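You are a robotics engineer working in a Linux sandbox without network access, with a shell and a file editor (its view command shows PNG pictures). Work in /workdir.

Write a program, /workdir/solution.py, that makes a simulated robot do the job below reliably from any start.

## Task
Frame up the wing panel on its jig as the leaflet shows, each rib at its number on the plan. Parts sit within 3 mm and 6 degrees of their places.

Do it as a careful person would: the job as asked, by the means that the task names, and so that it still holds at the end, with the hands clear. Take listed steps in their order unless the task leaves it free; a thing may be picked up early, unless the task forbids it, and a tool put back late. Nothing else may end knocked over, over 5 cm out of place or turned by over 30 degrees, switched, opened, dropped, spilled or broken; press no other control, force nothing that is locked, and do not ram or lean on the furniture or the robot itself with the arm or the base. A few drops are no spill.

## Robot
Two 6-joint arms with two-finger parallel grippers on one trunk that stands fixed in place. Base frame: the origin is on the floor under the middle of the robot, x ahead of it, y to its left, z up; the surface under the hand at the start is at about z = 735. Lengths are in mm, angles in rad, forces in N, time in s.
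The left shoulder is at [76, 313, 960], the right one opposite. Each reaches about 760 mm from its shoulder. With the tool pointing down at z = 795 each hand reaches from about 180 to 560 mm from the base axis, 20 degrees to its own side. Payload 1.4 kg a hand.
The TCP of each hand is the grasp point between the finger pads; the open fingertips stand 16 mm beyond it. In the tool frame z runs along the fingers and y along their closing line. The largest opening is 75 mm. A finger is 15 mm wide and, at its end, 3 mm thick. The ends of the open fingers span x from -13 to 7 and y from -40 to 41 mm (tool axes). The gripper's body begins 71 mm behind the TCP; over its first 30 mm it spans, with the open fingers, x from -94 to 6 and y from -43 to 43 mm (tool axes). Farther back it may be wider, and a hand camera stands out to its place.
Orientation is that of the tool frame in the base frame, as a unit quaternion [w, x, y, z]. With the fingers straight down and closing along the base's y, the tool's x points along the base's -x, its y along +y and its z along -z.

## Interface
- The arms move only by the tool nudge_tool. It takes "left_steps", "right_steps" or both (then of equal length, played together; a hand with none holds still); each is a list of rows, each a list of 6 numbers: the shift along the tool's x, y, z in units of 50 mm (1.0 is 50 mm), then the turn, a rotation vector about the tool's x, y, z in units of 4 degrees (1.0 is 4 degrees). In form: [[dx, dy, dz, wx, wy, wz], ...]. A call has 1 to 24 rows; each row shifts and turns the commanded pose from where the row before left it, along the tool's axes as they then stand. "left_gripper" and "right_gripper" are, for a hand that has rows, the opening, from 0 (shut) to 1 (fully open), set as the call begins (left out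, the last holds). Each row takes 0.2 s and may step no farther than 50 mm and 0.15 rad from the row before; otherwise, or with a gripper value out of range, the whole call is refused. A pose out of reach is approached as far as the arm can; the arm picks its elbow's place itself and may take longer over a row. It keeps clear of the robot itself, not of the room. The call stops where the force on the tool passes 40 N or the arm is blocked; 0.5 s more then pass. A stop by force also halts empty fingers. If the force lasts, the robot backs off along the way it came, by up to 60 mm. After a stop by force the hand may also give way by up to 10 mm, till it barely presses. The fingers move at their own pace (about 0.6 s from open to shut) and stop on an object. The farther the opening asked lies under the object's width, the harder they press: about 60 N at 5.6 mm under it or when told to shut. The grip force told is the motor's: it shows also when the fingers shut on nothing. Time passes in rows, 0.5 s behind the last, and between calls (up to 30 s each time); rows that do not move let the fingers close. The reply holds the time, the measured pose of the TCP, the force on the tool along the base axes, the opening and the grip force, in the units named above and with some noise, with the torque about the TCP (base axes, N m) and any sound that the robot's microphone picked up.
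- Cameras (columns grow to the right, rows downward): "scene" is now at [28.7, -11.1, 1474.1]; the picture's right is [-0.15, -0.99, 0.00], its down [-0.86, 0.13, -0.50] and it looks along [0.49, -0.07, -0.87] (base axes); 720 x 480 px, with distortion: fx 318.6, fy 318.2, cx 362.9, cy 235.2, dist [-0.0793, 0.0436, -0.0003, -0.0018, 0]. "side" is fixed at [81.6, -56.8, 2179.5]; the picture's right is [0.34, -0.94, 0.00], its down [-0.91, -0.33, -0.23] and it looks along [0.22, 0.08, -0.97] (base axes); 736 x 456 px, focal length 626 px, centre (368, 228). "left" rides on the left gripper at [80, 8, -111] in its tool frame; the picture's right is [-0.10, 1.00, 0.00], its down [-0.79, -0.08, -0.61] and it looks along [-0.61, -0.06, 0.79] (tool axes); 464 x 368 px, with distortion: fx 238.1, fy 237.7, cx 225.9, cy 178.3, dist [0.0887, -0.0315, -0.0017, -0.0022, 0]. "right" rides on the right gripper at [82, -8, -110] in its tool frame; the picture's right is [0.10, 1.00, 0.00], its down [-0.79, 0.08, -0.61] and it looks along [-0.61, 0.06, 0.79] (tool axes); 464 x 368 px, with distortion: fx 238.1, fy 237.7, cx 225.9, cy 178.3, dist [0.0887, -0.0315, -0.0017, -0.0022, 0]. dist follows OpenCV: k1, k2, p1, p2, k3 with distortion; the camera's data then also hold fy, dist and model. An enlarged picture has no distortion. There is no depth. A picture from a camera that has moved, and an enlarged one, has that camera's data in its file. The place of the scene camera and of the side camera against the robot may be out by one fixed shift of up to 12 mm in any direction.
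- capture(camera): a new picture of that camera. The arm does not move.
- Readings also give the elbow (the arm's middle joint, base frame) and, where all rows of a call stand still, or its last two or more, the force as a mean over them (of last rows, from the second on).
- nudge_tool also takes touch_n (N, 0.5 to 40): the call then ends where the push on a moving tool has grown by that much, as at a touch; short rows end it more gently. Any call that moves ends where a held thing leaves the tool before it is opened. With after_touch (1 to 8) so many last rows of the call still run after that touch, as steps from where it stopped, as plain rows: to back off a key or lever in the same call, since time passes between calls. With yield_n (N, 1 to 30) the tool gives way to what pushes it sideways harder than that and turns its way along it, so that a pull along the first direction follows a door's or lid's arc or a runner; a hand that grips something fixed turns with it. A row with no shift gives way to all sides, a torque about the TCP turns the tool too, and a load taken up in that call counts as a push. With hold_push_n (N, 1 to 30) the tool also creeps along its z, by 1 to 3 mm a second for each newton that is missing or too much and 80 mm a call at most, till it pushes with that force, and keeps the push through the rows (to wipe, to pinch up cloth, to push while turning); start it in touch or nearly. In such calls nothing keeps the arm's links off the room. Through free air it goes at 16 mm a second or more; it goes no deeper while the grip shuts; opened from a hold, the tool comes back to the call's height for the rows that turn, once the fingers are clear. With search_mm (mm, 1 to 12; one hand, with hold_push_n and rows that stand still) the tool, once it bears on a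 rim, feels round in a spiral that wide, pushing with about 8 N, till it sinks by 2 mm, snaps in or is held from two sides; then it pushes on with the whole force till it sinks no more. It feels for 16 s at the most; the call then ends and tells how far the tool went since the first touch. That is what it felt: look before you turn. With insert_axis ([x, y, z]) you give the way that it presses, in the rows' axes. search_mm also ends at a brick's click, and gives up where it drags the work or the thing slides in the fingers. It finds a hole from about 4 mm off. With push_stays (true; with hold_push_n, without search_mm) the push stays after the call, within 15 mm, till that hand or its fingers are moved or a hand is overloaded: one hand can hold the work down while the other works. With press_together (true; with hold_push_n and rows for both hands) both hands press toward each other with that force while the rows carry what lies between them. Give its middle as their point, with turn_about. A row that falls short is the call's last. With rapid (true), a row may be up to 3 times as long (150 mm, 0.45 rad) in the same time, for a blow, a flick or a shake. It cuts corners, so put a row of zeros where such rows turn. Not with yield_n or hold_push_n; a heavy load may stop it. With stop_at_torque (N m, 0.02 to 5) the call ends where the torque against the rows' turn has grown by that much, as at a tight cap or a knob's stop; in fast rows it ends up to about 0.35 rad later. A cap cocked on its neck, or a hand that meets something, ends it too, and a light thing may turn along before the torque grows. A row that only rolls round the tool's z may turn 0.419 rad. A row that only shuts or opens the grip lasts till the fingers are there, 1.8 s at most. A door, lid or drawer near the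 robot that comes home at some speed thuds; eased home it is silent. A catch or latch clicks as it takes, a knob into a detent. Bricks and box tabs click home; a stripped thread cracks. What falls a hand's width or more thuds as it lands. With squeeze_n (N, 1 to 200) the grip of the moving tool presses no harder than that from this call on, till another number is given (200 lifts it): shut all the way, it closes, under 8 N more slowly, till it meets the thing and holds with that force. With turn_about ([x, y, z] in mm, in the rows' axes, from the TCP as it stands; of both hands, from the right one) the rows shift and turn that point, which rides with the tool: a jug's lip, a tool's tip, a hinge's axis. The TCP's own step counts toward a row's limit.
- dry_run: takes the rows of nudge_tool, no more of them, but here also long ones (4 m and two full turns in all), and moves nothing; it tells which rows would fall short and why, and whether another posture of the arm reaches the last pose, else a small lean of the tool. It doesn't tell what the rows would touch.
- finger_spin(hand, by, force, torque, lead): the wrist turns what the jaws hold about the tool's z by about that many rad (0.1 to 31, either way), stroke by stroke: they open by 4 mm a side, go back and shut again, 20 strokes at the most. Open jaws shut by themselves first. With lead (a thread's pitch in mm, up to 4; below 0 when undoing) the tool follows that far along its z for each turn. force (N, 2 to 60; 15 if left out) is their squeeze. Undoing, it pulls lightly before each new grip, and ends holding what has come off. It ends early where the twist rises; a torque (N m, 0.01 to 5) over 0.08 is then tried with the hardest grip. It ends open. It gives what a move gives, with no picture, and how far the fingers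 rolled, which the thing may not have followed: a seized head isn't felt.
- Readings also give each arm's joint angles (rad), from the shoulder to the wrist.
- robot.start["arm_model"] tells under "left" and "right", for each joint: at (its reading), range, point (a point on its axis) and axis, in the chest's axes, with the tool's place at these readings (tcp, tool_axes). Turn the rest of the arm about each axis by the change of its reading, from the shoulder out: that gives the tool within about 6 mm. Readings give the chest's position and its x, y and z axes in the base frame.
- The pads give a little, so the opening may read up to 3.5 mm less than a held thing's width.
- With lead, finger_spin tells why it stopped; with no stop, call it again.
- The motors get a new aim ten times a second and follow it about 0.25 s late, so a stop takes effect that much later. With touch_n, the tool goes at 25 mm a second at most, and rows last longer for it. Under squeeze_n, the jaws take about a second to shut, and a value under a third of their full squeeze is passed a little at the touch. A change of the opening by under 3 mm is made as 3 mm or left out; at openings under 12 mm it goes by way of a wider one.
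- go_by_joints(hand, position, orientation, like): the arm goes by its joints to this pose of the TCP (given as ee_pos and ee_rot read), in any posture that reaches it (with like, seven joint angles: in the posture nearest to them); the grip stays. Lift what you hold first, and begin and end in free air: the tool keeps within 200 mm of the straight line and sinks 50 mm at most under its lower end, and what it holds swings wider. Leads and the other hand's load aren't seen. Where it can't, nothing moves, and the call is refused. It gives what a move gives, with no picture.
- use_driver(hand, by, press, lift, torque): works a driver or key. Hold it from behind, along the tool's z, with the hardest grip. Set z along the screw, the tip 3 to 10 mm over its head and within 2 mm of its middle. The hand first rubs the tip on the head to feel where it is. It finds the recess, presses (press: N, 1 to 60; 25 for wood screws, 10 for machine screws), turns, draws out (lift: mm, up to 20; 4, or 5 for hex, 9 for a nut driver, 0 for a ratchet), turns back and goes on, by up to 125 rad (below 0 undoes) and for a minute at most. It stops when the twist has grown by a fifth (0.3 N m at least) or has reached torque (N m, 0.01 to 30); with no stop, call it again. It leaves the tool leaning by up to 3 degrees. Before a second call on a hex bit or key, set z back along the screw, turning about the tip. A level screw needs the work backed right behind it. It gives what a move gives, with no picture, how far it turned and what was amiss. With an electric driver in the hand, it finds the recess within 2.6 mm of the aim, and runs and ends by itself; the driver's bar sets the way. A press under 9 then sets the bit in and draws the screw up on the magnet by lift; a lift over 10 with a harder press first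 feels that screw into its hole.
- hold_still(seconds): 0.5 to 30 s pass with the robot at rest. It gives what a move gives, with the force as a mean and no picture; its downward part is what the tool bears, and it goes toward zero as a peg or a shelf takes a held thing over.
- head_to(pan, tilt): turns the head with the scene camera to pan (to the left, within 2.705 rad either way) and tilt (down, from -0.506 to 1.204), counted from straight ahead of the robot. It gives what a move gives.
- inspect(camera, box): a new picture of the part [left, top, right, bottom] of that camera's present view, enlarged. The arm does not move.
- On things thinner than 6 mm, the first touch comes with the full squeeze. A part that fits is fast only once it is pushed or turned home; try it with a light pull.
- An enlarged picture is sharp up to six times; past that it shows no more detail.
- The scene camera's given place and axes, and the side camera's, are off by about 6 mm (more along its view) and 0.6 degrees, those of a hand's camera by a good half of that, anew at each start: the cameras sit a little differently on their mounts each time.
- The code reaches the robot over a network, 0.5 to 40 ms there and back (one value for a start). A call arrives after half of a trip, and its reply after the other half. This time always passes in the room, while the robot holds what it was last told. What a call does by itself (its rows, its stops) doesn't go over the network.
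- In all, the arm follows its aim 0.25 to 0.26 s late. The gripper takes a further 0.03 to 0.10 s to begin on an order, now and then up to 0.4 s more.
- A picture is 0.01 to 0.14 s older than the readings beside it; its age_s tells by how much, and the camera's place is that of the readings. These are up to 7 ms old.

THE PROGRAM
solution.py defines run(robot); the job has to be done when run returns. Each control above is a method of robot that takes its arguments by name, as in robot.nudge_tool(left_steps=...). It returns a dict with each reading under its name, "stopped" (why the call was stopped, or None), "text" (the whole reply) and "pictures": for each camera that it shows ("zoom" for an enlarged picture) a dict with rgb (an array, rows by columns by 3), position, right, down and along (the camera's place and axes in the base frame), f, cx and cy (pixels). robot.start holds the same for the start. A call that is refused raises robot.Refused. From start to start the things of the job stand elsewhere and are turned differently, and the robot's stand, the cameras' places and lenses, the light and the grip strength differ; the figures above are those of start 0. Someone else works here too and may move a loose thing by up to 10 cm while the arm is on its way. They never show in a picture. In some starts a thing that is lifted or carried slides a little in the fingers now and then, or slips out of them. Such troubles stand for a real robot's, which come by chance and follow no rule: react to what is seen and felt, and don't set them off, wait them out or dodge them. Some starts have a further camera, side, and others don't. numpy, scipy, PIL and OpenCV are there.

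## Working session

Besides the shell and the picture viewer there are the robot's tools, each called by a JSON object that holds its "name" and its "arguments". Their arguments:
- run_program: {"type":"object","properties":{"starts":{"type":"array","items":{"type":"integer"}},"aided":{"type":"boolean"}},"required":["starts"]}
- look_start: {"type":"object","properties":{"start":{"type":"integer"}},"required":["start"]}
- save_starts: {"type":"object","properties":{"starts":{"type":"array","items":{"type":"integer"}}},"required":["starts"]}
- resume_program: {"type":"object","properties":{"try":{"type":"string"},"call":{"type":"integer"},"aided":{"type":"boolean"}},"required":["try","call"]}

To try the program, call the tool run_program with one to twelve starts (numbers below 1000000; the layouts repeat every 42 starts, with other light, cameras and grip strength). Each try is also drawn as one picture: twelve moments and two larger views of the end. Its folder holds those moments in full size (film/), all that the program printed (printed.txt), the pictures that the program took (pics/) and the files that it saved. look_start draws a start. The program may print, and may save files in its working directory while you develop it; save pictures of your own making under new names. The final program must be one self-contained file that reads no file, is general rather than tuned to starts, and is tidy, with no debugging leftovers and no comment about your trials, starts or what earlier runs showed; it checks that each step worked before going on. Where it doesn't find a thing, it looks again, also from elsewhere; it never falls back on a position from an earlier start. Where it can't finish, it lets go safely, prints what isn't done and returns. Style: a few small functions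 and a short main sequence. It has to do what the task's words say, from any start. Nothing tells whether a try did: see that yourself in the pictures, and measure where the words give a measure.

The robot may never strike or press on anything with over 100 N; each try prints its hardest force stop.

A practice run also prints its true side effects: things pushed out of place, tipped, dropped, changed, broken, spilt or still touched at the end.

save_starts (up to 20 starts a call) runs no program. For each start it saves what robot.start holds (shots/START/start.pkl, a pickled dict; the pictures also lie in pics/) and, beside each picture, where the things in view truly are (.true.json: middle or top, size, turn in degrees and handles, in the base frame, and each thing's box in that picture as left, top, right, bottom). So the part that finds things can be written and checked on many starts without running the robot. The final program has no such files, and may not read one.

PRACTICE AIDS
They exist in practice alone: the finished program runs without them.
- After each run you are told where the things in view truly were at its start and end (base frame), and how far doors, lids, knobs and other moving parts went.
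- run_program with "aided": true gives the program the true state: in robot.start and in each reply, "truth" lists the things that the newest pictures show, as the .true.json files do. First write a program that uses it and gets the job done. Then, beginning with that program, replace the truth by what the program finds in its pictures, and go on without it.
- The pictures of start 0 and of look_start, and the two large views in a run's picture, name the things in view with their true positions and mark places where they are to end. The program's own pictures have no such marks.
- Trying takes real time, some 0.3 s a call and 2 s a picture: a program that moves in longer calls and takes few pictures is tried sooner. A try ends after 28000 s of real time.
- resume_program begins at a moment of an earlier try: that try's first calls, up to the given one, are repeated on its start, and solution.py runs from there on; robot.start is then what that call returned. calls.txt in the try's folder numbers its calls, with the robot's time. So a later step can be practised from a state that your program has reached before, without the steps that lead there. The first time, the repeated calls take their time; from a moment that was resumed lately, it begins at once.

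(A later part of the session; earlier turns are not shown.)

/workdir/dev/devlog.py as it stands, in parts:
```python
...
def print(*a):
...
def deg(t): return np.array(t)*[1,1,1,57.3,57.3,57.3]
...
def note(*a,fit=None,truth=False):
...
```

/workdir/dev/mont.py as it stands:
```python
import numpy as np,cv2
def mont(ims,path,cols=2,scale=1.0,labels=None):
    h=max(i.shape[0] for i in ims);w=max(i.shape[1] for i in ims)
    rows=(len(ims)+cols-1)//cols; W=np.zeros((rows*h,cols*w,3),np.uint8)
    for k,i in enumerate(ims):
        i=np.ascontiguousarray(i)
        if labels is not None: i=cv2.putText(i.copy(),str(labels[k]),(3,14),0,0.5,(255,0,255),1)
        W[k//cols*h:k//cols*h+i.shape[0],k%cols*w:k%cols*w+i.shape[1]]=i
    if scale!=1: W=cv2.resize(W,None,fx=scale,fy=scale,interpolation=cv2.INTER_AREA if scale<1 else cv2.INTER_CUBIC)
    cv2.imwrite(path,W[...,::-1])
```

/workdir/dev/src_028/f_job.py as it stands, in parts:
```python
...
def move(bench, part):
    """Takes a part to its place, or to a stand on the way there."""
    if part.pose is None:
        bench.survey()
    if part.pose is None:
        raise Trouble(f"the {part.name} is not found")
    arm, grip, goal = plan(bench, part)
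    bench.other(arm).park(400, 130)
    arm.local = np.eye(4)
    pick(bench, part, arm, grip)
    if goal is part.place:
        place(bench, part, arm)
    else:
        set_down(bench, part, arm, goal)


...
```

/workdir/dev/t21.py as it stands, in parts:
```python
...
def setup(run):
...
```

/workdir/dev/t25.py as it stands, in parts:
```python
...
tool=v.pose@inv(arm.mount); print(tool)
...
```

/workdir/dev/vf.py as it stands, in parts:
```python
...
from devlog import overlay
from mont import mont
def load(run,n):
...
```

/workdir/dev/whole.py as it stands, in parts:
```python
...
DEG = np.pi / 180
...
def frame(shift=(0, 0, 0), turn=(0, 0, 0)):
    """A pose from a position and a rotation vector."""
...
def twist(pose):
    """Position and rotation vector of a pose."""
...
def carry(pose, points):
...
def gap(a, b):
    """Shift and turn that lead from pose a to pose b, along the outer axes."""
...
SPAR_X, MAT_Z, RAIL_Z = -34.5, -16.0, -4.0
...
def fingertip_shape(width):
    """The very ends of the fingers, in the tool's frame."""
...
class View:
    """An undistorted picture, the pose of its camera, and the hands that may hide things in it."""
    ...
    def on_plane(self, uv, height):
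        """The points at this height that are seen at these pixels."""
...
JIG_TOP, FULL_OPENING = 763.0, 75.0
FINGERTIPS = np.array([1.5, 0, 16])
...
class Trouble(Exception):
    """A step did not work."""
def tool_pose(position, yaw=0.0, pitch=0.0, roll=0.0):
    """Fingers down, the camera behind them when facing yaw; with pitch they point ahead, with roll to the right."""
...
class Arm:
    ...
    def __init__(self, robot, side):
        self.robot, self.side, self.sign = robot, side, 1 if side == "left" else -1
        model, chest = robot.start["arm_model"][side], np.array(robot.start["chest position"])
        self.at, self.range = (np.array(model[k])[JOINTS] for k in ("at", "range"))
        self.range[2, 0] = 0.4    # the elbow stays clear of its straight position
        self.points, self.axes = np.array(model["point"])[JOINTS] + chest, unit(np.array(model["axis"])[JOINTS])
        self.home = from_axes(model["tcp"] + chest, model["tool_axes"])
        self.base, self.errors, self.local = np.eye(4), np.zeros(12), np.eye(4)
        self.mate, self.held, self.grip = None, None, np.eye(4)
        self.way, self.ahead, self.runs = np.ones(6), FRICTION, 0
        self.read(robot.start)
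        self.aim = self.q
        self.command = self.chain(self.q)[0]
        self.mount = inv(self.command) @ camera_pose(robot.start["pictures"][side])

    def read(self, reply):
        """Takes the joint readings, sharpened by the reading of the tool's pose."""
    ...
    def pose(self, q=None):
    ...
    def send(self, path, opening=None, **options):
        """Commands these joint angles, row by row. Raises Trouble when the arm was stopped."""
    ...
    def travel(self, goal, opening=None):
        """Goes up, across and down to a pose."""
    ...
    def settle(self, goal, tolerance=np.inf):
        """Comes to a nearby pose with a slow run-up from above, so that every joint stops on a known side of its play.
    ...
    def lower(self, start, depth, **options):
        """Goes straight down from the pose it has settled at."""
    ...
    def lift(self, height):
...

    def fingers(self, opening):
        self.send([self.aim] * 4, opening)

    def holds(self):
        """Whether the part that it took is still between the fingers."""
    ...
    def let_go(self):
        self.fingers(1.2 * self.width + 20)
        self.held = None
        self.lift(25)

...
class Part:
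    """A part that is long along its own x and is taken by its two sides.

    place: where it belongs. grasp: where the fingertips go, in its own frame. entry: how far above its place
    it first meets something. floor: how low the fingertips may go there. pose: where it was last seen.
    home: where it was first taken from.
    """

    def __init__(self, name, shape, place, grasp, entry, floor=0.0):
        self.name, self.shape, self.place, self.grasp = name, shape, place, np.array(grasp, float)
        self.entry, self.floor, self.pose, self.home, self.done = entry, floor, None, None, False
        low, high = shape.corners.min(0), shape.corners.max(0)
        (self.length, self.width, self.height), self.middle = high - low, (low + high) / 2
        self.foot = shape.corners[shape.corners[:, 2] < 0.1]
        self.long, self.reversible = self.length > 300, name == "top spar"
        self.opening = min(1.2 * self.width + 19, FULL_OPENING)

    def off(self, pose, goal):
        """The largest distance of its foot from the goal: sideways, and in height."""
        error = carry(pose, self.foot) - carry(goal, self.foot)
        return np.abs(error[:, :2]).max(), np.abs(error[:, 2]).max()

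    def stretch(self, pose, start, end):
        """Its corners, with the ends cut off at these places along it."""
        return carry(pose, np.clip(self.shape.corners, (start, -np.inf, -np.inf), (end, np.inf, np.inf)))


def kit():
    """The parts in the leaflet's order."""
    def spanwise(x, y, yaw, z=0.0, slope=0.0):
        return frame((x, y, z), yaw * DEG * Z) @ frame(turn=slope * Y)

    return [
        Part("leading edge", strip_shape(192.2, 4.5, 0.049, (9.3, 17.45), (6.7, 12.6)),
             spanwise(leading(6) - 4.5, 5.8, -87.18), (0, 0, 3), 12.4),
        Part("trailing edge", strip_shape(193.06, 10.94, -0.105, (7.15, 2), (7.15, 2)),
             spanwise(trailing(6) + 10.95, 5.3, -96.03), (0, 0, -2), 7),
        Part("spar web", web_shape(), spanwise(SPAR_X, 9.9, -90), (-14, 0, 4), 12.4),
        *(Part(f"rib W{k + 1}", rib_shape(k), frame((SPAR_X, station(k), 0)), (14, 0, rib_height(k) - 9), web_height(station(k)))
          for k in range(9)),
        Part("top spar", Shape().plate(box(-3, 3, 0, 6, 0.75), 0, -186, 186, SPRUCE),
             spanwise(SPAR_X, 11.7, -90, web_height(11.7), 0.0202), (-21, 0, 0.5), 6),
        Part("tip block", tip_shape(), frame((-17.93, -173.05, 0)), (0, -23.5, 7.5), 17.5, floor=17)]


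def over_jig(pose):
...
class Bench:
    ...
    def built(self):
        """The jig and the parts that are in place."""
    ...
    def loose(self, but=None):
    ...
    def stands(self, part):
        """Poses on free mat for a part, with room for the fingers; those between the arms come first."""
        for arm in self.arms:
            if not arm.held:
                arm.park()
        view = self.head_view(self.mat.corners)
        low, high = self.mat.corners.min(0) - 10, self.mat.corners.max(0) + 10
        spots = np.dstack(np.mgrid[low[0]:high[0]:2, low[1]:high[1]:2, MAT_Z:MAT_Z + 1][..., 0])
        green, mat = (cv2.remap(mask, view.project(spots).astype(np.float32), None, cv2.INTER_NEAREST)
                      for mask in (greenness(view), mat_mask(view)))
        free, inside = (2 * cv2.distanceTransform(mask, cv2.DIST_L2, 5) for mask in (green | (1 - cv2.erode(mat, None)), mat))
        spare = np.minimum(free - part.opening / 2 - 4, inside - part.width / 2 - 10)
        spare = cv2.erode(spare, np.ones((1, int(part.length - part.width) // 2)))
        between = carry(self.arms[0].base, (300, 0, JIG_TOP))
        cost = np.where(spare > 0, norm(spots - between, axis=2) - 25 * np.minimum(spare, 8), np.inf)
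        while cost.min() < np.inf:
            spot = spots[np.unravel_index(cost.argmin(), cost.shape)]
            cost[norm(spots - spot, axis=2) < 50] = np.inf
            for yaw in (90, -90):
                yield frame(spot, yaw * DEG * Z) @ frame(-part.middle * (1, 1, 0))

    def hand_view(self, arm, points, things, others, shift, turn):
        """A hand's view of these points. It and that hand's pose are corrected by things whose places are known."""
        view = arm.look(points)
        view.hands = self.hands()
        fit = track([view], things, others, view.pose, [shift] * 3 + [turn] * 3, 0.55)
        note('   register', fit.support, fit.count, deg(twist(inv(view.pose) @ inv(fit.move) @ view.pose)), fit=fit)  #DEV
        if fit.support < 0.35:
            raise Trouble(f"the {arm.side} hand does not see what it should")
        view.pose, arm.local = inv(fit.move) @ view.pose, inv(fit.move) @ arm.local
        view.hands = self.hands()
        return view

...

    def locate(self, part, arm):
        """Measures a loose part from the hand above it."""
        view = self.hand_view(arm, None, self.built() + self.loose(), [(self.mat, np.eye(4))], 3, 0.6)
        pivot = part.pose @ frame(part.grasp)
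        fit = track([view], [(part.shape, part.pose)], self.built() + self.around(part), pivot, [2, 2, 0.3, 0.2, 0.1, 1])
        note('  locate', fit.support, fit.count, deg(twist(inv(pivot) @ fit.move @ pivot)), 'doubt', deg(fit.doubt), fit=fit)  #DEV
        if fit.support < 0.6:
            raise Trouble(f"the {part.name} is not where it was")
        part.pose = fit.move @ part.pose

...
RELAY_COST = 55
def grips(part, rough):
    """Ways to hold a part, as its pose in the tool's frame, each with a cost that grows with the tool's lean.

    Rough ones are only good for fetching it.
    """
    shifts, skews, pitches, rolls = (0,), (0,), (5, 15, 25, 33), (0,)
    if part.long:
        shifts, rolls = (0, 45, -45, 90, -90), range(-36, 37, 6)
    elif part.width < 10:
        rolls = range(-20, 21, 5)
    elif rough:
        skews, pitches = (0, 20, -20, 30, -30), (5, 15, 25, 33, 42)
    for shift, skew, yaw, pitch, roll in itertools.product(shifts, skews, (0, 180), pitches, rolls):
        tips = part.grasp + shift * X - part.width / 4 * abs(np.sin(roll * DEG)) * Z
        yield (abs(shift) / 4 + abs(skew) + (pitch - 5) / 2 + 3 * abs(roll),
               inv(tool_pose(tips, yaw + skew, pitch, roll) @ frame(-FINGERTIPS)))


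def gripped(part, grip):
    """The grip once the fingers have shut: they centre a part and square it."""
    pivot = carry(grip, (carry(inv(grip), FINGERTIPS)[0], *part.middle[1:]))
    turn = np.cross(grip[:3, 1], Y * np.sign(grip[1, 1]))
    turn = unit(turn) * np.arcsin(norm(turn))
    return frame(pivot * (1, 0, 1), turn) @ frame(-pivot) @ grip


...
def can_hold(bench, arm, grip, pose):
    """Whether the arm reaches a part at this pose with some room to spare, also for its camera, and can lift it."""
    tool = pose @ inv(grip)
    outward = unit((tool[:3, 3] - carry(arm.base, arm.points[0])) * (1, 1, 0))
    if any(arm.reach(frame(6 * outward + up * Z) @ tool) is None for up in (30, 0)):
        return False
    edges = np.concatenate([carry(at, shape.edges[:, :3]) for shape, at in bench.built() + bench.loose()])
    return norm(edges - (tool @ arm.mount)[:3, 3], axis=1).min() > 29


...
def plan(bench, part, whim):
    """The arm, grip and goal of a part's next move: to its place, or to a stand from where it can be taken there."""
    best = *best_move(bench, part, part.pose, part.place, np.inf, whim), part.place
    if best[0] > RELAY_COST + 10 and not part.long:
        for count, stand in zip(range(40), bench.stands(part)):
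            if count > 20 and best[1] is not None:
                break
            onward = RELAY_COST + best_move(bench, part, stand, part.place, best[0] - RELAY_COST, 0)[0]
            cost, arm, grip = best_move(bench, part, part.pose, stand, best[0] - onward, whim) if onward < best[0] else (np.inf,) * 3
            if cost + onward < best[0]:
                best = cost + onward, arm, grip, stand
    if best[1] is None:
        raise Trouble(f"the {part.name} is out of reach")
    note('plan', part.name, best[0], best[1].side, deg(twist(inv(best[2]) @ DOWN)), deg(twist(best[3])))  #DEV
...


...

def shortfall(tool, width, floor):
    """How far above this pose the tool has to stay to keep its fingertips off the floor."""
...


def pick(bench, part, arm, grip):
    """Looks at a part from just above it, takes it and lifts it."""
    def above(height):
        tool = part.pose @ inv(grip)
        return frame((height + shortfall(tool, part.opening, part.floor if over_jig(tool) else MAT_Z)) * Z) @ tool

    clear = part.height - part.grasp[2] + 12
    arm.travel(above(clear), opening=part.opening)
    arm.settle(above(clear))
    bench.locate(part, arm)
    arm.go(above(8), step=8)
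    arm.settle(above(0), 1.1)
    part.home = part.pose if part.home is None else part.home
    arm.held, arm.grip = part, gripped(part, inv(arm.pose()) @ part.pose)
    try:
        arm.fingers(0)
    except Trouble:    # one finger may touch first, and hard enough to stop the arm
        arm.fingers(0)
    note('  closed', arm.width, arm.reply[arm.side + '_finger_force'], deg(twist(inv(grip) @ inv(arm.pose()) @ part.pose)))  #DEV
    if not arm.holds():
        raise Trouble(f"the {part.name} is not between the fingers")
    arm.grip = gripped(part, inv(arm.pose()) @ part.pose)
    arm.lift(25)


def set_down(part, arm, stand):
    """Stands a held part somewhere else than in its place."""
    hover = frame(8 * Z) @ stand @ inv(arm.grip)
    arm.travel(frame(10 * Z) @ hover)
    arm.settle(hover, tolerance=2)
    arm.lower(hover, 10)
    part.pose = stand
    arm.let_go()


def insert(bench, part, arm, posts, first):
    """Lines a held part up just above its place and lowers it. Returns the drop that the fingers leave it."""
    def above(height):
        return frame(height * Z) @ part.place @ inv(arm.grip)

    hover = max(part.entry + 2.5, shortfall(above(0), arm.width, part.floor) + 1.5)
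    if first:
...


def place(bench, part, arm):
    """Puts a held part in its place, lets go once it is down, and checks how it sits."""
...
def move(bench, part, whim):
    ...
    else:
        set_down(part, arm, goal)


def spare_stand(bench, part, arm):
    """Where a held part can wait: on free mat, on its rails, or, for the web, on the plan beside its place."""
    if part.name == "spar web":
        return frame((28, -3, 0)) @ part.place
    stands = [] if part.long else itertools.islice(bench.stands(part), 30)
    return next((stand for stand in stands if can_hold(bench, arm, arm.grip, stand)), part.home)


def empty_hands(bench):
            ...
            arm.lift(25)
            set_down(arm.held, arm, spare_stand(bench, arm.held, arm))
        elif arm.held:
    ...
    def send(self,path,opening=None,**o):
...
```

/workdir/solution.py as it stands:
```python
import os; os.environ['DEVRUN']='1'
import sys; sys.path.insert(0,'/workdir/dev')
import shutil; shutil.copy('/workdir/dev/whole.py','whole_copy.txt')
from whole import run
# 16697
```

View /workdir/pics/m.png

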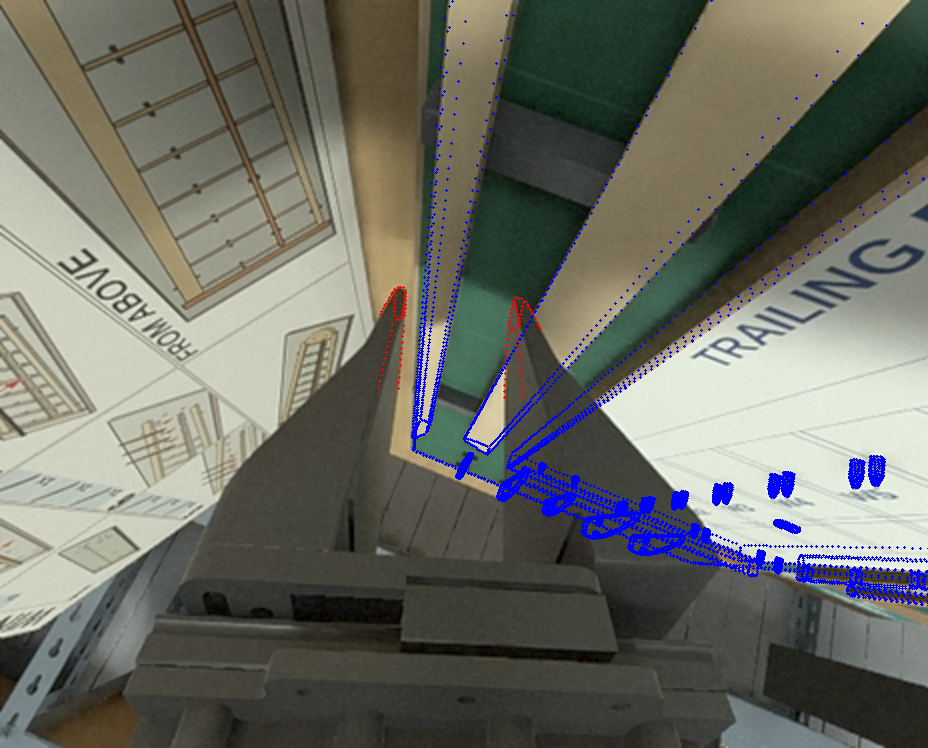

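```bash
cd /workdir/dev; cat >> t25.py <<'E'
print(v.on_plane(np.array([[512,118],[490,165],[620,135],[605,205],[425,90],[420,140],[445,385],[440,403]])/2,-4))
P=tool.copy(); P[:3,3]=(178,-92.6,13); print(carry(P,fingertip_shape(29.6).corners))
from t21 import setup
bench,start,j,im=setup('030_start3')
view=View(dict(rgb=im,f=j.get('f') or j['fx'],cx=j['cx'],cy=j['cy']),bench.eye@bench.head)
print(view.on_plane((np.array([[423,152],[435,152],[427,93],[438,93],[675,152],[687,152],[670,92],[682,92],[440,437],[454,437],[440,460],[739,437],[753,437]])+[0,100])/1.6,-4))
E
python3 t25.py | tail -38
```

```text
[  74.91   -9.38 -104.65  -30.28  -27.68   80.98]
[[  0.16  -0.95   0.26 171.68]
 [ -0.84   0.     0.54 -90.26]
 [ -0.51  -0.31  -0.8   39.52]
 [  0.     0.    
[[ 178.3  -122.71   -4.  ]
 [ 180.88 -106.25   -4.  ]
 [ 154.77 -128.25   -4.  ]
 [ 149.84 -107.11   -4.  ]
 [
[[195.73 -80.85   6.72]
 [197.44 -89.56   1.4 ]
 [200.2  -89.57   2.3 ]
 [198.49 -80.85   7.61]
 [189.17 -77.3
[[ 125.77  134.39   -4.  ]
 [ 125.71  123.04   -4.  ]
 [ 197.43  134.6    -4.  ]
 [ 197.37  123.77   -4.  ]
 [
```

```bash
cd /workdir/dev; sed -i 's/^from mont import mont/from mont import mont\nfrom builtins import print/' vf.py; python3 t25.py | tail -37 | tr -s ' ' | paste - - - - 
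```

```text
[[ 178.3 -122.71 -4. ]	 [ 180.88 -106.25 -4. ]	 [ 154.77 -128.25 -4. ]	 [ 149.84 -107.11 -4. ]
 [ 199.56 -121.73 -4. ]	 [ 200.37 -105.94 -4. ]	 [ 178.3 86.13 -4. ]	 [ 178.63 130. -4. ]]
[[195.73 -80.85 6.72]	 [197.44 -89.56 1.4 ]	 [200.2 -89.57 2.3 ]	 [198.49 -80.85 7.61]
 [189.17 -77.31 26.95]	 [193.26 -98.19 14.21]	 [198.68 -98.2 15.97]	 [194.59 -77.32 28.71]
 [167.39 -80.78 -2.49]	 [169.1 -89.5 -7.8 ]	 [166.34 -89.49 -8.7 ]	 [164.63 -80.77 -3.38]
 [160.83 -77.24 17.74]	 [164.92 -98.12 5.01]	 [159.49 -98.11 3.25]	 [155.41 -77.23 15.98]]
[[ 125.77 134.39 -4. ]	 [ 125.71 123.04 -4. ]	 [ 197.43 134.6 -4. ]	 [ 197.37 123.77 -4. ]
 [ 124.49 -103.8 -4. ]	 [ 124.43 -115.13 -4. ]	 [ 197.35 -104.42 -4. ]	 [ 197.29 -116.22 -4. ]
 [-154.76 104.63 -4. ]	 [-154.81 93.48 -4. ]	 [-173.59 103.71 -4. ]	 [-155.81 -133.45 -4. ]
 [-155.86 -144.59 -4. ]]			
```

```bash
cd /workdir; sed -n '/== checkpoint rib W9/,/== checkpoint top/p' runs/031_start24/log.txt | grep -v -E "^ *\[|^parts|^confirm|SHORT" | head -24 | cut -c1-200; echo ---; sed -n '/== checkpoint tip/,$p' runs/031_start31/log.txt | grep -v -E "^ *\[|^parts|SHORT" | head -40 | cut -c1-200
```

```text
== checkpoint rib W9 calls 385 robot time 840.0 real 1487 cpu 96
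plan rib W9 59.52 left [ 13.9    0.    24.47   7.85  -0.   179.84] [-130.49   71.33  -16.      0.      0.     90.01] 
      settle 1 3.42 [ 0.04 -0.34  3.41  0.29 -0.57  0.03] 
   register 0.89 134 [-1.91  1.96 -2.49  0.14  0.66  0.09] [f150]
  locate 0.81 140 [-0.07 -0.01 -0.03  0.08  0.01 -0.04] doubt [0.28 0.06 0.28 0.19 0.1  0.11] [f151]
      settle 2 1.08 [ 0.4  -0.63  0.92 -0.09 -0.1  -0.17] 
  closed 3.00 51.00 [-0.46  0.23 -0.86  0.09  0.04  0.16] 
      settle 1 0.77 [ 0.22 -0.44  1.22  0.13 -0.56 -0.08] 
      lower [ 0.53 -0.11 10.79  0.16 -0.53  0.1 ] [-1.2  1.8 10.8] 
        STOPPED call 402 stopped in row 1 (left hand): the force on the tool passed its limit at 40 N (the readings are from after the stop); the commanded pose is now the measured one
PRINT rib W9: the left arm stopped in row 1 (left hand): the force on the tool passed its limit at 40 N (the readings are from after the stop); the commanded pose is now the measured one
        TRUTH wing jig [407. -73. 761. -92.   0.] change [14. -3.  0. -2.  0.]
        TRUTH leading edge strip [327. -65. 771. -92.   0.] change [15. -1.  0. -2.  0.]
        TRUTH trailing edge strip [468. -69. 766. -92.   0.] change [14. -5.  0. -2.  0.]
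        TRUTH slotted spar web [373. -62. 772. -92.   0.] change [15. -2.  0. -2.  0.]
        TRUTH rib1 [405. 117. 775. -92.   0.] change [20. -3.  0. -2.  0.]
        TRUTH rib2 [402.  72. 775. -92.   0.] change [18. -3.  0. -2.  0.]
        TRUTH rib3 [400.  27. 774. -92.   0.] change [18. -3.  0. -2.  0.]
        TRUTH rib4 [397. -18. 774. -92.   0.] change [16. -3.  0. -2.  0.]
        TRUTH rib5 [395. -63. 774. -92.   0.] change [15. -3.  0. -2.  0.]
        TRUTH rib6 [ 392. -108.  773.  -92.    0.] change [13. -3.  0. -2.  0.]
        TRUTH rib7 [ 389. -152.  773.  -92.    0.] change [11. -2.  0. -2.  0.]
        TRUTH rib8 [ 387. -198.  772.  -92.    0.] change [11. -3.  0. -2.  0.]
jig [0.24 0.85 0.85] [14.2  -3.11 -0.    0.   -0.   -0.03] [f152]
---
== checkpoint tip block calls 473 robot time 1031.0 real 1816 cpu 120
plan tip block 1.61 right [  0.1  -23.5   23.57   0.    -5.     0.  ] [ -17.93 -173.05    0.      0.      0.      0.  ] 
      settle 1 4.28 [ 2.36  1.07  3.83  0.01 -0.44  0.31] 
   WIDE 0.43 0.66 [-0.72 43.83 55.06 -5.7  -3.63 -0.36] 
   register 0.66 179 [ -2.65 -38.15 -59.08   5.7    3.63   0.36] [f191]
   WIDE 0.56 0.88 [11.75  1.1  -5.18  1.53  4.39  0.95] 
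  locate 0.88 243 [11.75  1.1  -5.18  1.53  4.39  0.95] doubt [0.29 0.09 0.24 0.19 0.09 0.21] [f192]
      settle 2 0.66 [-0.4   0.21  0.57  0.1   0.03  0.1 ] 
  closed 45.80 59.80 [ 0.67 -0.06  0.06  0.07 -0.18  0.14] 
      settle 1 1.81 [1.42 0.75 1.16 0.1  0.27 0.5 ] 
   register 0.22 123 [-6.2  -1.79  0.01 -2.84  1.11  2.04] [f193]
  RETRY the right hand does not see what it should 
      settle 1 0.75 [ 0.19 -0.42  0.26 -0.19 -0.02 -0.24] 
   register 0.20 101 [-6.5   0.14  1.04 -2.23  1.67  1.42] [f194]
  RETRY the right hand does not see what it should 
      settle 1 0.65 [-0.29 -0.32  0.28  0.07  0.01  0.26] 
   register 0.19 101 [-6.31  0.46  1.47 -2.16  1.82  1.17] [f195]
  RETRY the right hand does not see what it should 
      settle 1 1.17 [ 0.7  -0.31  0.65 -0.09 -0.3  -0.34] 
   register 0.18 100 [-5.45  0.71  0.7  -2.1   1.51  0.89] [f196]
  RETRY the right hand does not see what it should 
      settle 1 0.53 [ 0.23 -0.39  0.91  0.07  0.02 -0.03] 
   register 0.26 131 [-6.55 -3.36  0.81 -3.44  1.01  2.93] [f197]
  RETRY the right hand does not see what it should 
PRINT tip block: the right hand does not see what it should
      settle 8 2.53 [-1.36  0.74  5.18  0.02  0.44 -0.27] 
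        STOPPED call 513 stopped in row 6 (right hand): the force on the tool passed its limit at 42 N (the readings are from after the stop); the commanded pose is now the measured one
PRINT tip block: the right arm stopped in row 6 (right hand): the force on the tool passed its limit at 42 N (the readings are from after the stop); the commanded pose is now the measured one
      settle 1 1.24 [ 0.63  0.11  3.2   0.02 -0.11  0.14] 
      lower [ 0.39  0.08  0.83  0.02 -0.28 -0.05] [ 0.6 -0.7  2.9] 
jig [0.29 0.84 0.84] [ 0.79 -0.14  0.    0.    0.    0.  ] [f198]
confirm tip block [0.21 0.33] [ -22.14 -172.08   -2.36   -0.69    0.59    0.02] [f199]
tip block 0.89 [ 127.34 -219.06  -16.21   -0.16   -0.23   87.38] 
plan tip block 17.80 right [ -2.69 -23.5   23.34   0.   -15.     0.  ] [ -17.93 -173.05    0.      0.      0.      0.  ] 
      settle 1 2.74 [ 0.47  0.42  2.7  -0.06 -0.2   0.28] 
   register 0.87 714 [ 0.8   1.67 -0.37 -0.37 -0.33 -0.22] [f200]
  locate 0.90 255 [ 0.09  0.01 -0.09  0.06  0.01 -0.06] doubt [0.14 0.06 0.18 0.18 0.09 0.14] [f201]
      settle 1 0.68 [ 0.02 -0.18  0.67  0.06  0.04 -0.01] 
  closed 45.60 60.00 [ 0.01  0.37 -0.47  0.09  0.04  0.15] 
      settle 1 1.36 [-1.15 -0.03 -0.68  0.06  0.31 -0.13] 
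```

```bash
cd /workdir; sed -n 384,406p runs/031_start24/calls.txt | tr '\n' ';'; grep -B1 -A8 "^calibrated" runs/031_start24/log.txt | grep -v settle | sed -n '10,20p' | cut -c1-170; grep -E "^plan|register" runs/031_start24/log.txt | grep -A1 "^plan" | cut -c1-140 | tail -32; cat > dev/x1.py <<'E'
def run(robot):
    import devlog
    devlog.log(robot.start['text'])
    robot.capture(camera='left'); robot.inspect(camera='scene',box=[240,180,480,340]); robot.capture(camera='right')
E
dev/mk.sh extra dev/x1.py
```

```text
384 840.0 s inspect;385 840.3 s inspect;386 847.0 s nudge_tool;387 850.7 s nudge_tool;388 850.7 s inspect;389 853.9 s nudge_tool;390 858.1 s nudge_tool;391 861.0 s nudge_tool;392 861.0 s inspect;393 862.8 s nudge_tool;394 865.4 s nudge_tool;395 868.1 s nudge_tool;396 869.6 s nudge_tool;397 871.8 s nudge_tool;398 877.2 s nudge_tool;399 879.9 s nudge_tool;400 882.4 s nudge_tool;401 884.1 s nudge_tool;402 885.0 s nudge_tool;403 885.7 s go_by_joints;404 886.5 s go_by_joints;405 887.2 s go_by_joints;406 888.5 s nudge_tool;calibrated [  0.1   11.74   0.05 -86.49 -20.9  -41.2   -0.     8.78   0.04  -0.    -0.    -0.  ] [-1.15  0.25 -0.47  0.33 -0.52  0.55  0.13  0.01  0.3 ] 
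 [[-0.67 -0.43  0.29  0.1  -0.21  0.46]
 [-0.25 -0.45 -0.02 -0.22 -0.26  0.  ]
 [-0.04  0.19 -0.19 -0.23  0.35 -0.17]
 [ 0.43  0.43 -0.15  0.14 -0.71 -0.11]
 [ 0.43  0.41 -0.39  0.64  0.59 -0.8 ]
 [ 0.59 -0.    0.5  -0.11 -0.74  0.46]
 [-0.64 -0.11 -0.14  0.43 -0.15  0.07]] 
--
   register 0.89 1134 [0.02 1.81 0.31 0.01 0.24 0.37] [f16]
calibrated [  -3.99   17.18   10.94    4.08   17.25 -130.46    0.     -6.76   -2.78    0.      0.      0.  ] [ 1.14  0.66 -0.89 -0.5  -0.56  0.01  0.84  0.59 -0.38] 
   register 0.87 787 [-0.44  0.56  1.87 -0.58  0.56  0.39] [f71]
--
plan rib W3 4.03 right [14.1   0.   29.87  0.   -5.    0.  ] [-34.5 100.    0.    0.    0.    0. ] 
   register 0.86 673 [-1.47  0.95 -1.93  0.88  0.08  0.07] [f82]
--
plan rib W4 0.56 left [14.1   0.   28.97  0.   -5.    0.  ] [-34.5  55.    0.    0.    0.    0. ] 
   register 0.87 655 [-1.    1.65  0.1  -0.74  0.57  0.48] [f93]
--
plan rib W5 3.00 right [14.1   0.   28.07  0.   -5.    0.  ] [-34.5  10.    0.    0.    0.    0. ] 
   register 0.84 350 [ 1.39  0.76 -2.22  0.79 -0.03  0.03] [f104]
--
plan rib W6 42.63 left [ 11.31   0.    26.94   0.   -15.     0.  ] [-34.5 -35.    0.    0.    0.    0. ] 
   register 0.83 551 [ 0.13 -0.42  2.14 -0.51  0.31  0.45] [f115]
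--
plan rib W7 3.00 right [14.1   0.   26.27  0.   -5.    0.  ] [-34.5 -80.    0.    0.    0.    0. ] 
   register 0.88 399 [-0.14  1.68 -2.63  0.97 -0.21 -0.05] [f126]
--
plan rib W8 58.00 left [ 13.9    0.    25.37   7.85  -0.   179.84] [-130.49   54.06  -16.      0.      0.     90.01] 
   register 0.86 298 [-1.21  1.02 -3.48  0.22  0.22 -0.18] [f137]
plan rib W8 0.00 right [14.1   0.   25.37  0.   -5.    0.  ] [ -34.5 -125.     0.     0.     0.     0. ] 
   register 0.71 900 [-0.96 -2.59  1.61  0.47 -0.1  -0.17] [f139]
--
plan rib W9 59.52 left [ 13.9    0.    24.47   7.85  -0.   179.84] [-130.49   71.33  -16.      0.      0.     90.01] 
   register 0.89 134 [-1.91  1.96 -2.49  0.14  0.66  0.09] [f150]
plan rib W9 2.53 right [14.1   0.   24.47  0.   -5.    0.  ] [ -34.5 -170.     0.     0.     0.     0. ] 
   register 0.80 800 [ 0.5  -1.88  1.38  0.63 -0.38 -0.18] [f156]
--
plan top spar 0.00 right [-21.1    0.    16.57   7.85  -0.   179.84] [-34.5   11.7   15.08   0.91   0.91 -90.  ] 
   register 0.88 630 [-0.44 -1.81  3.17  0.47 -0.55 -0.4 ] [f167]
--
plan tip block 0.00 right [  0.1  -23.5   23.57   0.    -5.     0.  ] [ -17.93 -173.05    0.      0.      0.      0.  ] 
   register 0.87 446 [ 0.13 -0.68  2.56 -0.83  0.18  0.25] [f181]
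```

{"name": "resume_program", "arguments": {"try": "031_start24", "call": 401, "aided": true}}

```text
start 24: the program ran to its end; ended at 884 s after 3 calls; force stops 0; side effects: wp rib9 is still touched; picture: runs/034_start24/film.png
truly, at the start (base frame, mm): wing jig middle [393.0, -70.0, 761.0], turned -90.0 degrees; leading edge strip middle [580.0, -64.0, 767.0], turned -93.0 degrees; trailing edge strip middle [534.0, -64.0, 762.0], turned -84.0 degrees; slotted spar web middle [259.0, -60.0, 756.0], turned -90.0 degrees; numbered rib middle [361.0, -415.0, 759.0], turned -180.0 degrees; numbered rib middle [361.0, 282.0, 759.0], turned 180.0 degrees; numbered rib middle [473.0, -412.0, 758.0], turned 180.0 degrees; numbered rib middle [473.0, 284.0, 758.0], turned 180.0 degrees; numbered rib middle [305.0, -410.0, 758.0], turned -180.0 degrees; numbered rib middle [305.0, 287.0, 757.0], turned -180.0 degrees; numbered rib middle [417.0, -407.0, 757.0], turned 180.0 degrees; numbered rib middle [417.0, 289.0, 756.0], turned 180.0 degrees; numbered rib middle [529.0, 290.0, 756.0], turned 180.0 degrees; top spar middle [227.0, -70.0, 762.0], turned -90.0 degrees; wing tip block middle [536.0, -384.0, 753.0], turned -4.0 degrees; green project board middle [405.0, -70.0, 747.0], turned -90.0 degrees
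truly, at the end (base frame, mm): wing jig middle [393.0, -70.0, 761.0], turned -90.0 degrees; leading edge strip middle [312.0, -64.0, 771.0], turned -90.0 degrees; trailing edge strip middle [454.0, -64.0, 766.0], turned -90.0 degrees; slotted spar web middle [358.0, -60.0, 772.0], turned -90.0 degrees; numbered rib middle [385.0, 120.0, 775.0], turned -90.0 degrees; numbered rib middle [384.0, 75.0, 775.0], turned -90.0 degrees; numbered rib middle [382.0, 30.0, 774.0], turned -90.0 degrees; numbered rib middle [381.0, -15.0, 774.0], turned -90.0 degrees; numbered rib middle [380.0, -60.0, 774.0], turned -90.0 degrees; numbered rib middle [379.0, -105.0, 773.0], turned -90.0 degrees; numbered rib middle [378.0, -150.0, 773.0], turned -90.0 degrees; numbered rib middle [376.0, -195.0, 772.0], turned -90.0 degrees; numbered rib middle [261.0, 20.0, 756.0], turned -1.0 degrees; top spar middle [227.0, -70.0, 762.0], turned -90.0 degrees; wing tip block middle [536.0, -384.0, 753.0], turned -4.0 degrees; green project board middle [405.0, -70.0, 747.0], turned -90.0 degrees
```

```bash
cd /workdir; head -22 runs/034_start24/log.txt; ls runs/034_start24/pics; cd dev; python3 - <<'E'
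import cv2,glob
from mont import mont
fs=sorted(glob.glob('../runs/034_start24/pics/*.png'))[-3:]
mont([cv2.imread(f)[...,::-1] for f in fs],'../pics/m.png',3,labels=[f[-12:] for f in fs])
E
```

```text
time: 884.1
left_ee_pos: [265.9, 32.5, 776.1]
left_ee_rot: [0.003, 0.699, 0.715, -0.007]
left_contact_force: [-0.3, 1.6, 11.7]
left_wrist_torque: [0.0, 0.06, -0.07]
left_width: 3.0
left_finger_force: 50.5
left_joint angles: [0.979, 0.625, 0.0, 1.859, 0.649, 1.559, -0.569]
left_elbow: [157.3, 155.1, 1174.1]
right_ee_pos: [257.1, -391.8, 895.1]
right_ee_rot: [0.01, 0.236, 0.972, 0.009]
right_contact_force: [-1.2, 0.2, 2.4]
right_wrist_torque: [-0.01, 0.06, 0.08]
right_width: 24.1
right_finger_force: 0.1
right_joint angles: [-0.456, 0.005, 0.0, 2.162, 0.958, 1.55, 0.019]
right_elbow: [79.0, -309.0, 1224.0]
left joints allow a turn about the tool's z of: [1.396, -2.793]
chest position: [-0.1, 0.1, 959.9]
chest axes: [[1.0, 0.0, 0.0001], [0.0, 1.0, 0.0], [-0.0001, 0.0, 1.0]]
head pan, tilt: [0.0, 1.051]
452_left.json
452_left.png
453_zoom.json
453_zoom.png
454_right.json
454_right.png
```

View /workdir/pics/m.png

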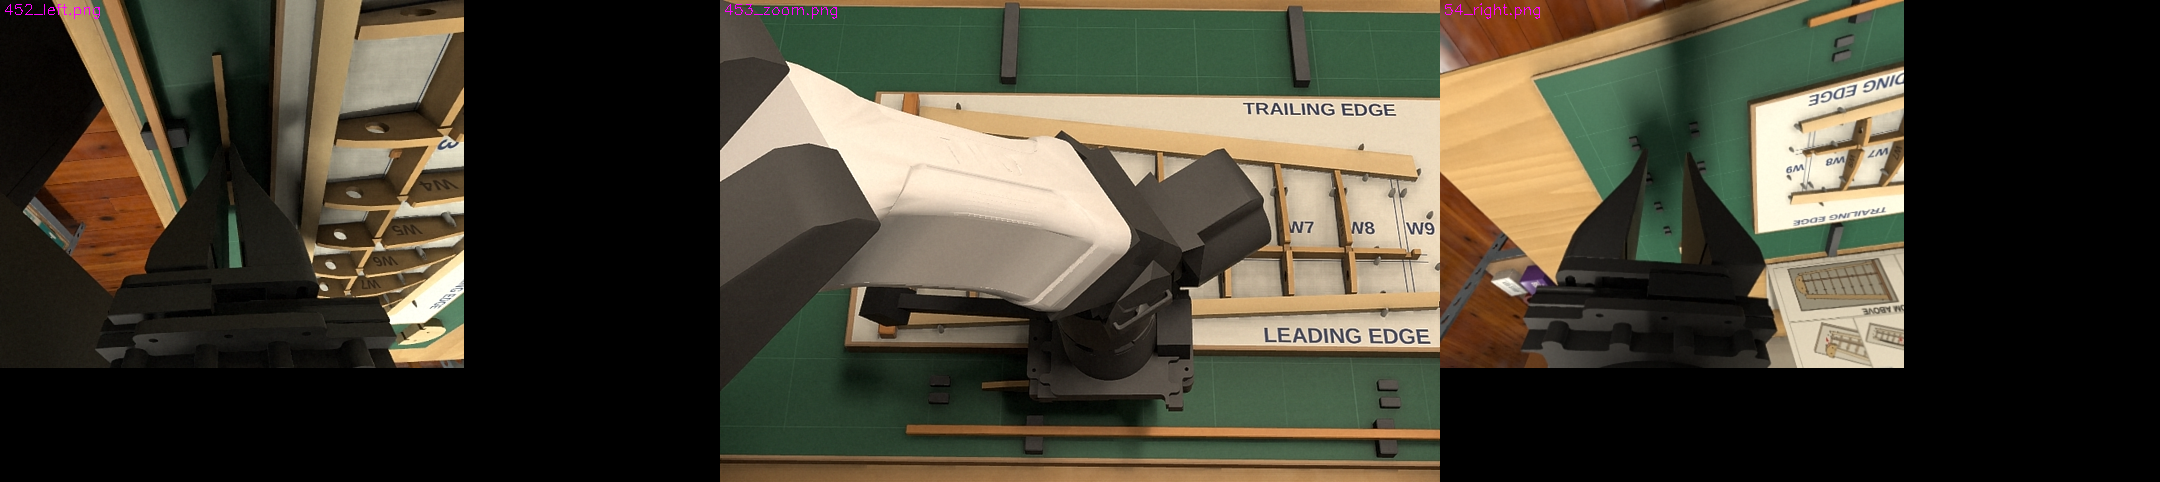

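```bash
cd /workdir; cp -r src dev/src_031; python3 - <<'E'
def sub(f,a,b):
    s=open(f).read(); assert s.count(a)==1,(f,a,s.count(a)); open(f,'w').write(s.replace(a,b))
d='src/d_arm.py'; e='src/e_bench.py'; f='src/f_job.py'
sub(d,"self.range[2, 0] = 0.4    # the elbow stays clear of its straight position","self.range[2, 0] = 0.55    # a straighter elbow swings the tool about and makes friction read as force")
sub(d,'''    def fingers(self, opening):
        self.send([self.aim] * 4, opening)''','''    def fingers(self, opening, squeeze=200):
        self.send([self.aim] * (4 if squeeze == 200 else 8), opening, squeeze_n=squeeze)''')
sub(d,"self.fingers(1.2 * self.width + 20)","self.fingers(self.held.opening)")
sub(e,'''    it first meets something. floor: how low the fingertips may go there. pose: where it was last seen.
    home: where it was first taken from.
    """

    def __init__(self, name, shape, place, grasp, entry, floor=0.0):
        self.name, self.shape, self.place, self.grasp = name, shape, place, np.array(grasp, float)
        self.entry, self.floor, self.pose, self.home, self.done = entry, floor, None, None, False
''','''    it first meets something. opening: of the fingers around it. floor: how low the fingertips may go at its place.
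    lanes: where on the plan a long part can wait. pose: where it was last seen. home: where it was first taken from.
    """

    def __init__(self, name, shape, place, grasp, entry, opening=24.0, floor=0.0, lanes=()):
        self.name, self.shape, self.place, self.grasp = name, shape, place, np.array(grasp, float)
        self.entry, self.opening, self.floor, self.lanes = entry, opening, floor, lanes
        self.pose, self.home, self.done = None, None, False
''')
sub(e,'''        self.long, self.reversible = self.length > 300, name == "top spar"
        self.opening = min(1.2 * self.width + 19, FULL_OPENING)
''','''        self.long, self.reversible, self.wedge = self.length > 300, name == "top spar", name == "trailing edge"

    def shortfall(self, tool, width):
        """How far above this pose the tool has to stay to keep its fingertips off what lies under this part."""
        floor = self.floor if over_jig(tool) else MAT_Z
        return max(floor - carry(tool, fingertip_shape(width).corners)[:, 2].min(), 0)
''')
sub(e,"-87.18), (0, 0, 3), 12.4),","-87.18), (0, 0, 3), 12.4, 37),")
sub(e,"-96.03), (0, 0, -2), 7),","-96.03), (0, 0, -2), 7, 35, lanes=[spanwise(68, -35, -85)]),")
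sub(e,"(-14, 0, 4), 12.4),","(-14, 0, 4), 12.4, lanes=[spanwise(-6.5, 7, -90)]),")
sub(e,"(-21, 0, 0.5), 6),","(-21, 0, 0.5), 6, 26),")
sub(e,"17.5, floor=17)]","17.5, FULL_OPENING, floor=17)]")
sub(e,'''        """Poses on free mat for a part, with room for the fingers; those between the arms come first."""
''','''        """Poses on free mat for a short part, with room for the fingers; those between the arms come first."""
''')
sub(e,'''        if fit.support < 0.35:
            raise Trouble(f"the {arm.side} hand does not see what it should")
        view.pose, arm.local = inv(fit.move) @ view.pose, inv(fit.move) @ arm.local
''','''        seen, reckoned = inv(fit.move) @ view.pose, inv(arm.local) @ view.pose
        if fit.support < 0.4 or norm(gap(reckoned, seen)[:3]) > 7 * shift:
            raise Trouble(f"the {arm.side} hand does not see what it should")
        view.pose, arm.local = seen, seen @ inv(reckoned)
''')
sub(e,'''    def locate(self, part, arm):
        """Measures a loose part from the hand above it."""
        view = self.hand_view(arm, None, self.built() + self.loose(), [(self.mat, np.eye(4))], 3, 0.6)
''','''    def bearings(self, arm):
        """A hand's whole view, corrected by the jig and the loose parts."""
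        held = [(arm.held.shape, arm.pose() @ arm.grip)] if arm.held else []
        return self.hand_view(arm, None, self.built() + self.loose(arm.held), [(self.mat, np.eye(4))] + held, 3, 0.6)

    def locate(self, part, arm):
        """Measures a loose part from the hand above it."""
        view = self.bearings(arm)
''')
sub(f,'''    if part.long:
        shifts, rolls = (0, 45, -45, 90, -90), range(-36, 37, 6)
    elif part.width < 10:
        rolls = range(-20, 21, 5)
    elif rough:
        skews, pitches = (0, 20, -20, 30, -30), (5, 15, 25, 33, 42)
    for shift, skew, yaw, pitch, roll in itertools.product(shifts, skews, (0, 180), pitches, rolls):
        tips = part.grasp + shift * X - part.width / 4 * abs(np.sin(roll * DEG)) * Z
        yield (abs(shift) / 4 + abs(skew) + (pitch - 5) / 2 + 3 * abs(roll),
               inv(tool_pose(tips, yaw + skew, pitch, roll) @ frame(-FINGERTIPS)))


def gripped(part, grip):
    """The grip once the fingers have shut: they centre a part and square it."""''','''    if part.wedge and rough:
        shifts, rolls = (0, 90, -90, 150, -150), range(-21, 22, 3)
    elif part.long:
        shifts, rolls = (0, 45, -45, 90, -90), (0, 3, -3) if part.wedge else range(-36, 37, 3)
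    elif part.width < 10:
        rolls = range(-20, 21, 5)
    if rough and not part.long:
        skews, pitches = (0, 20, -20, 30, -30, 40, -40) if part.width > 10 else (0,), pitches + (42,)
    for shift, skew, yaw, pitch, roll in itertools.product(shifts, skews, (0, 180), pitches, rolls):
        tips = part.grasp + shift * X - (0.7 * part.width * abs(np.sin(roll * DEG)) + 3 * bool(skew)) * Z
        yield (abs(shift) / 4 + abs(skew) + (pitch - 5) / 2 + (9 if part.wedge else 3) * abs(roll),
               inv(tool_pose(tips, yaw + skew, pitch, roll) @ frame(-FINGERTIPS)))


def askew(part, grip):
    """Whether the fingers lean so much that they hold the wedge by its corners only."""
    return part.wedge and abs(grip[1, 2]) > np.sin(4.5 * DEG)


def gripped(part, grip):
    """The grip once the fingers have shut: they centre a part and square it."""''')
sub(f,"np.arcsin(norm(turn))\n","np.arcsin(norm(turn)) * (not askew(part, grip))\n")
sub(f,"frame(6 * outward + up * Z)","frame(9 * outward + up * Z)")
sub(f,'''    if best[0] > RELAY_COST + 10 and not part.long:
        for count, stand in zip(range(40), bench.stands(part)):''','''    if best[0] > RELAY_COST + 10:
        for count, stand in zip(range(40), part.lanes if part.long else bench.stands(part)):''')
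s=open(f).read()
a=s.index("def shortfall(tool"); b=s.index("def insert(")
s=s[:a]+'''def pick(bench, part, arm, grip):
    """Looks at a part from just above it, takes it and lifts it."""
    def above(height):
        tool = part.pose @ inv(grip)
        return frame((height + max(part.shortfall(tool, part.opening) - 0.7, 0)) * Z) @ tool

    clear = part.height - part.grasp[2] + 12
    arm.travel(above(clear), opening=part.opening)
    arm.settle(above(clear))
    bench.locate(part, arm)
    arm.settle(above(clear), 3)
    arm.settle(above(0), 1.1)
    part.home = part.pose if part.home is None else part.home
    arm.held, arm.grip = part, gripped(part, inv(arm.pose()) @ part.pose)
    squeeze = 10 if askew(part, grip) else 200
    try:
        arm.fingers(0, squeeze)
    except Trouble:    # one finger may touch first, and hard enough to stop the arm
        arm.fingers(0, squeeze)
    note('  closed', arm.width, arm.reply[arm.side + '_finger_force'], deg(twist(inv(grip) @ inv(arm.pose()) @ part.pose)))  #DEV
    if not arm.holds():
        raise Trouble(f"the {part.name} is not between the fingers")
    arm.grip = gripped(part, inv(arm.pose()) @ part.pose)
    arm.lift(25)
    arm.local = np.eye(4)


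def set_down(bench, part, arm, stand):
    """Stands a held part somewhere else than in its place."""
    tool = stand @ inv(arm.grip)
    hover = frame((8 + part.shortfall(tool, part.opening)) * Z) @ tool
    arm.travel(frame(15 * Z) @ hover)
    with suppress(Trouble):
        bench.bearings(arm)
    arm.settle(hover, tolerance=3)
    arm.lower(hover, 10)
    part.pose = stand
    arm.let_go()


'''+s[b:]
s=s.replace("shortfall(above(0), arm.width, part.floor)","part.shortfall(above(0), arm.width)")
s=s.replace("        set_down(part, arm, goal)","        set_down(bench, part, arm, goal)")
s=s.replace("set_down(arm.held, arm, spare","set_down(bench, arm.held, arm, spare")
s=s.replace('''    """Where a held part can wait: on free mat, on its rails, or, for the web, on the plan beside its place."""
    if part.name == "spar web":
        return frame((28, -3, 0)) @ part.place
    stands = [] if part.long else itertools.islice(bench.stands(part), 30)
''','''    """Where a held part can wait: on the plan, on free mat, or else where it was taken from."""
    stands = part.lanes if part.long else itertools.islice(bench.stands(part), 30)
''')
open(f,'w').write(s)
E
dev/mk.sh; python3 dev/lint.py dev/whole.py; cd dev; sed -i 's/^for jx,jy in .*/for jx,jy in [(393,-120),(393,-70),(393,80),(443,-120),(443,-70),(443,-20),(443,30),(493,-70),(493,-20),(493,30),(500,40),(500,-80)]:/' t13.py; python3 t13.py
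```

```text
undefined set()
unused {'resume', 'run', '_', '__init__'}
unknown attrs set()
unread attrs {'run', 'resid', '__init__'}
393 -120 r25/6@5 r15/0@2 r5/0@-14 r5/0 l5/0 r5/0 l5/0 r5/0 l5/0>r5/0 r5/0 l5/0>r5/0 l5/0>r5/0 r5/0@-21 r5/0 11s
393 -70 r33/6@7 r25/0@5 r5/0@-14 r25/0 l5/0 r5/0 l5/0 r5/0 l15/0 r5/0 l5/0>r5/0 l5/0>r5/0 r5/0@-21 r5/0 10s
393 80 l33/3@-52 l25/0@-5 l5/0@-13 r5/0>l5/0 l5/0 r5/0>l5/0 l5/0 r15/0 l5/10 r5/0 l5/0 l15/0 l5/0@-20 r5/0 12s
443 -120 r33/15@7 r33/3@52 r5/0@-14 r15/0 l5/0 r5/0 l15/0 r5/0 l5/0>r5/0 r5/0 l5/0>r5/0 l5/5>r5/0 r5/0@-21 r23/9>r5/0 18s
443 -70 r33/15@52 r33/3@97 r5/0@-14 r5/0>l5/0 l5/0 r15/0 l5/0 r5/0 l25/0 r5/0 l5/0>r5/0 l5/5>r5/0 r5/0@-21 r23/9>r5/0 17s
443 -20 r33/15@97 r33/3@157>r5/0@89 l5/0@-13 r5/0>l5/0 l5/0 r25/0 l5/0 r5/0 l15/0 r5/0 l5/0>r5/0 l5/5>r5/0 l5/0@-20 r23/9>r5/0 23s
443 30 l33/15@-97 l33/3@-157>l5/0@-89 l5/0@-13 r5/0>l5/0 l5/0 r5/0>l5/0 l5/0 r15/0 l5/0 r5/0 l25/0 l15/5>r5/0 l5/0@-20 r23/9>r5/0 18s
493 -70 r33/27@52 r25/15@95>r15/3@92 r5/0@-14 r5/0>l5/0 l5/0 r25/5 l15/5 r5/0 l5/0>r5/0 r5/0 l5/0>r5/0 l5/15>r5/0 r5/0@-21 r35/24>r5/0 24s
493 -20 r33/27@97 r25/15@155>r25/3@95 r5/0@30 r5/0>l5/0 l5/0 r5/5>l5/0 l15/5 r15/0 l25/0 r5/0 l5/0>r5/0 l5/15>r5/0 l5/0@-65 r35/24>r5/0 33s
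493 30 l15/30@-92 !s out of reach l5/0@-13 r5/0>l5/0 l5/0 r5/5>l5/0 l5/5 r25/0 l15/0 r5/0 l5/0>r5/0 l15/15>r5/0 l5/0@-20 r35/24>r5/0 28s
500 40 l33/30@-52 !s out of reach l5/0@-13 r5/0>l5/0 l5/0 r5/5>l5/0 l5/5 r25/0 l15/0 r15/0 l5/0>r5/0 l25/15>r5/0 l5/0@-20 r35/24>r5/0 30s
500 -80 r25/30@50 r25/18@95>r25/3@95 r5/0@-14 r5/0>l5/0 l5/0 r25/5 l25/5 r5/0 l5/0>r5/0 r5/0 l5/0>r5/0 l5/15>r5/0 r5/0@-21 r31/30>r5/0 34s
```

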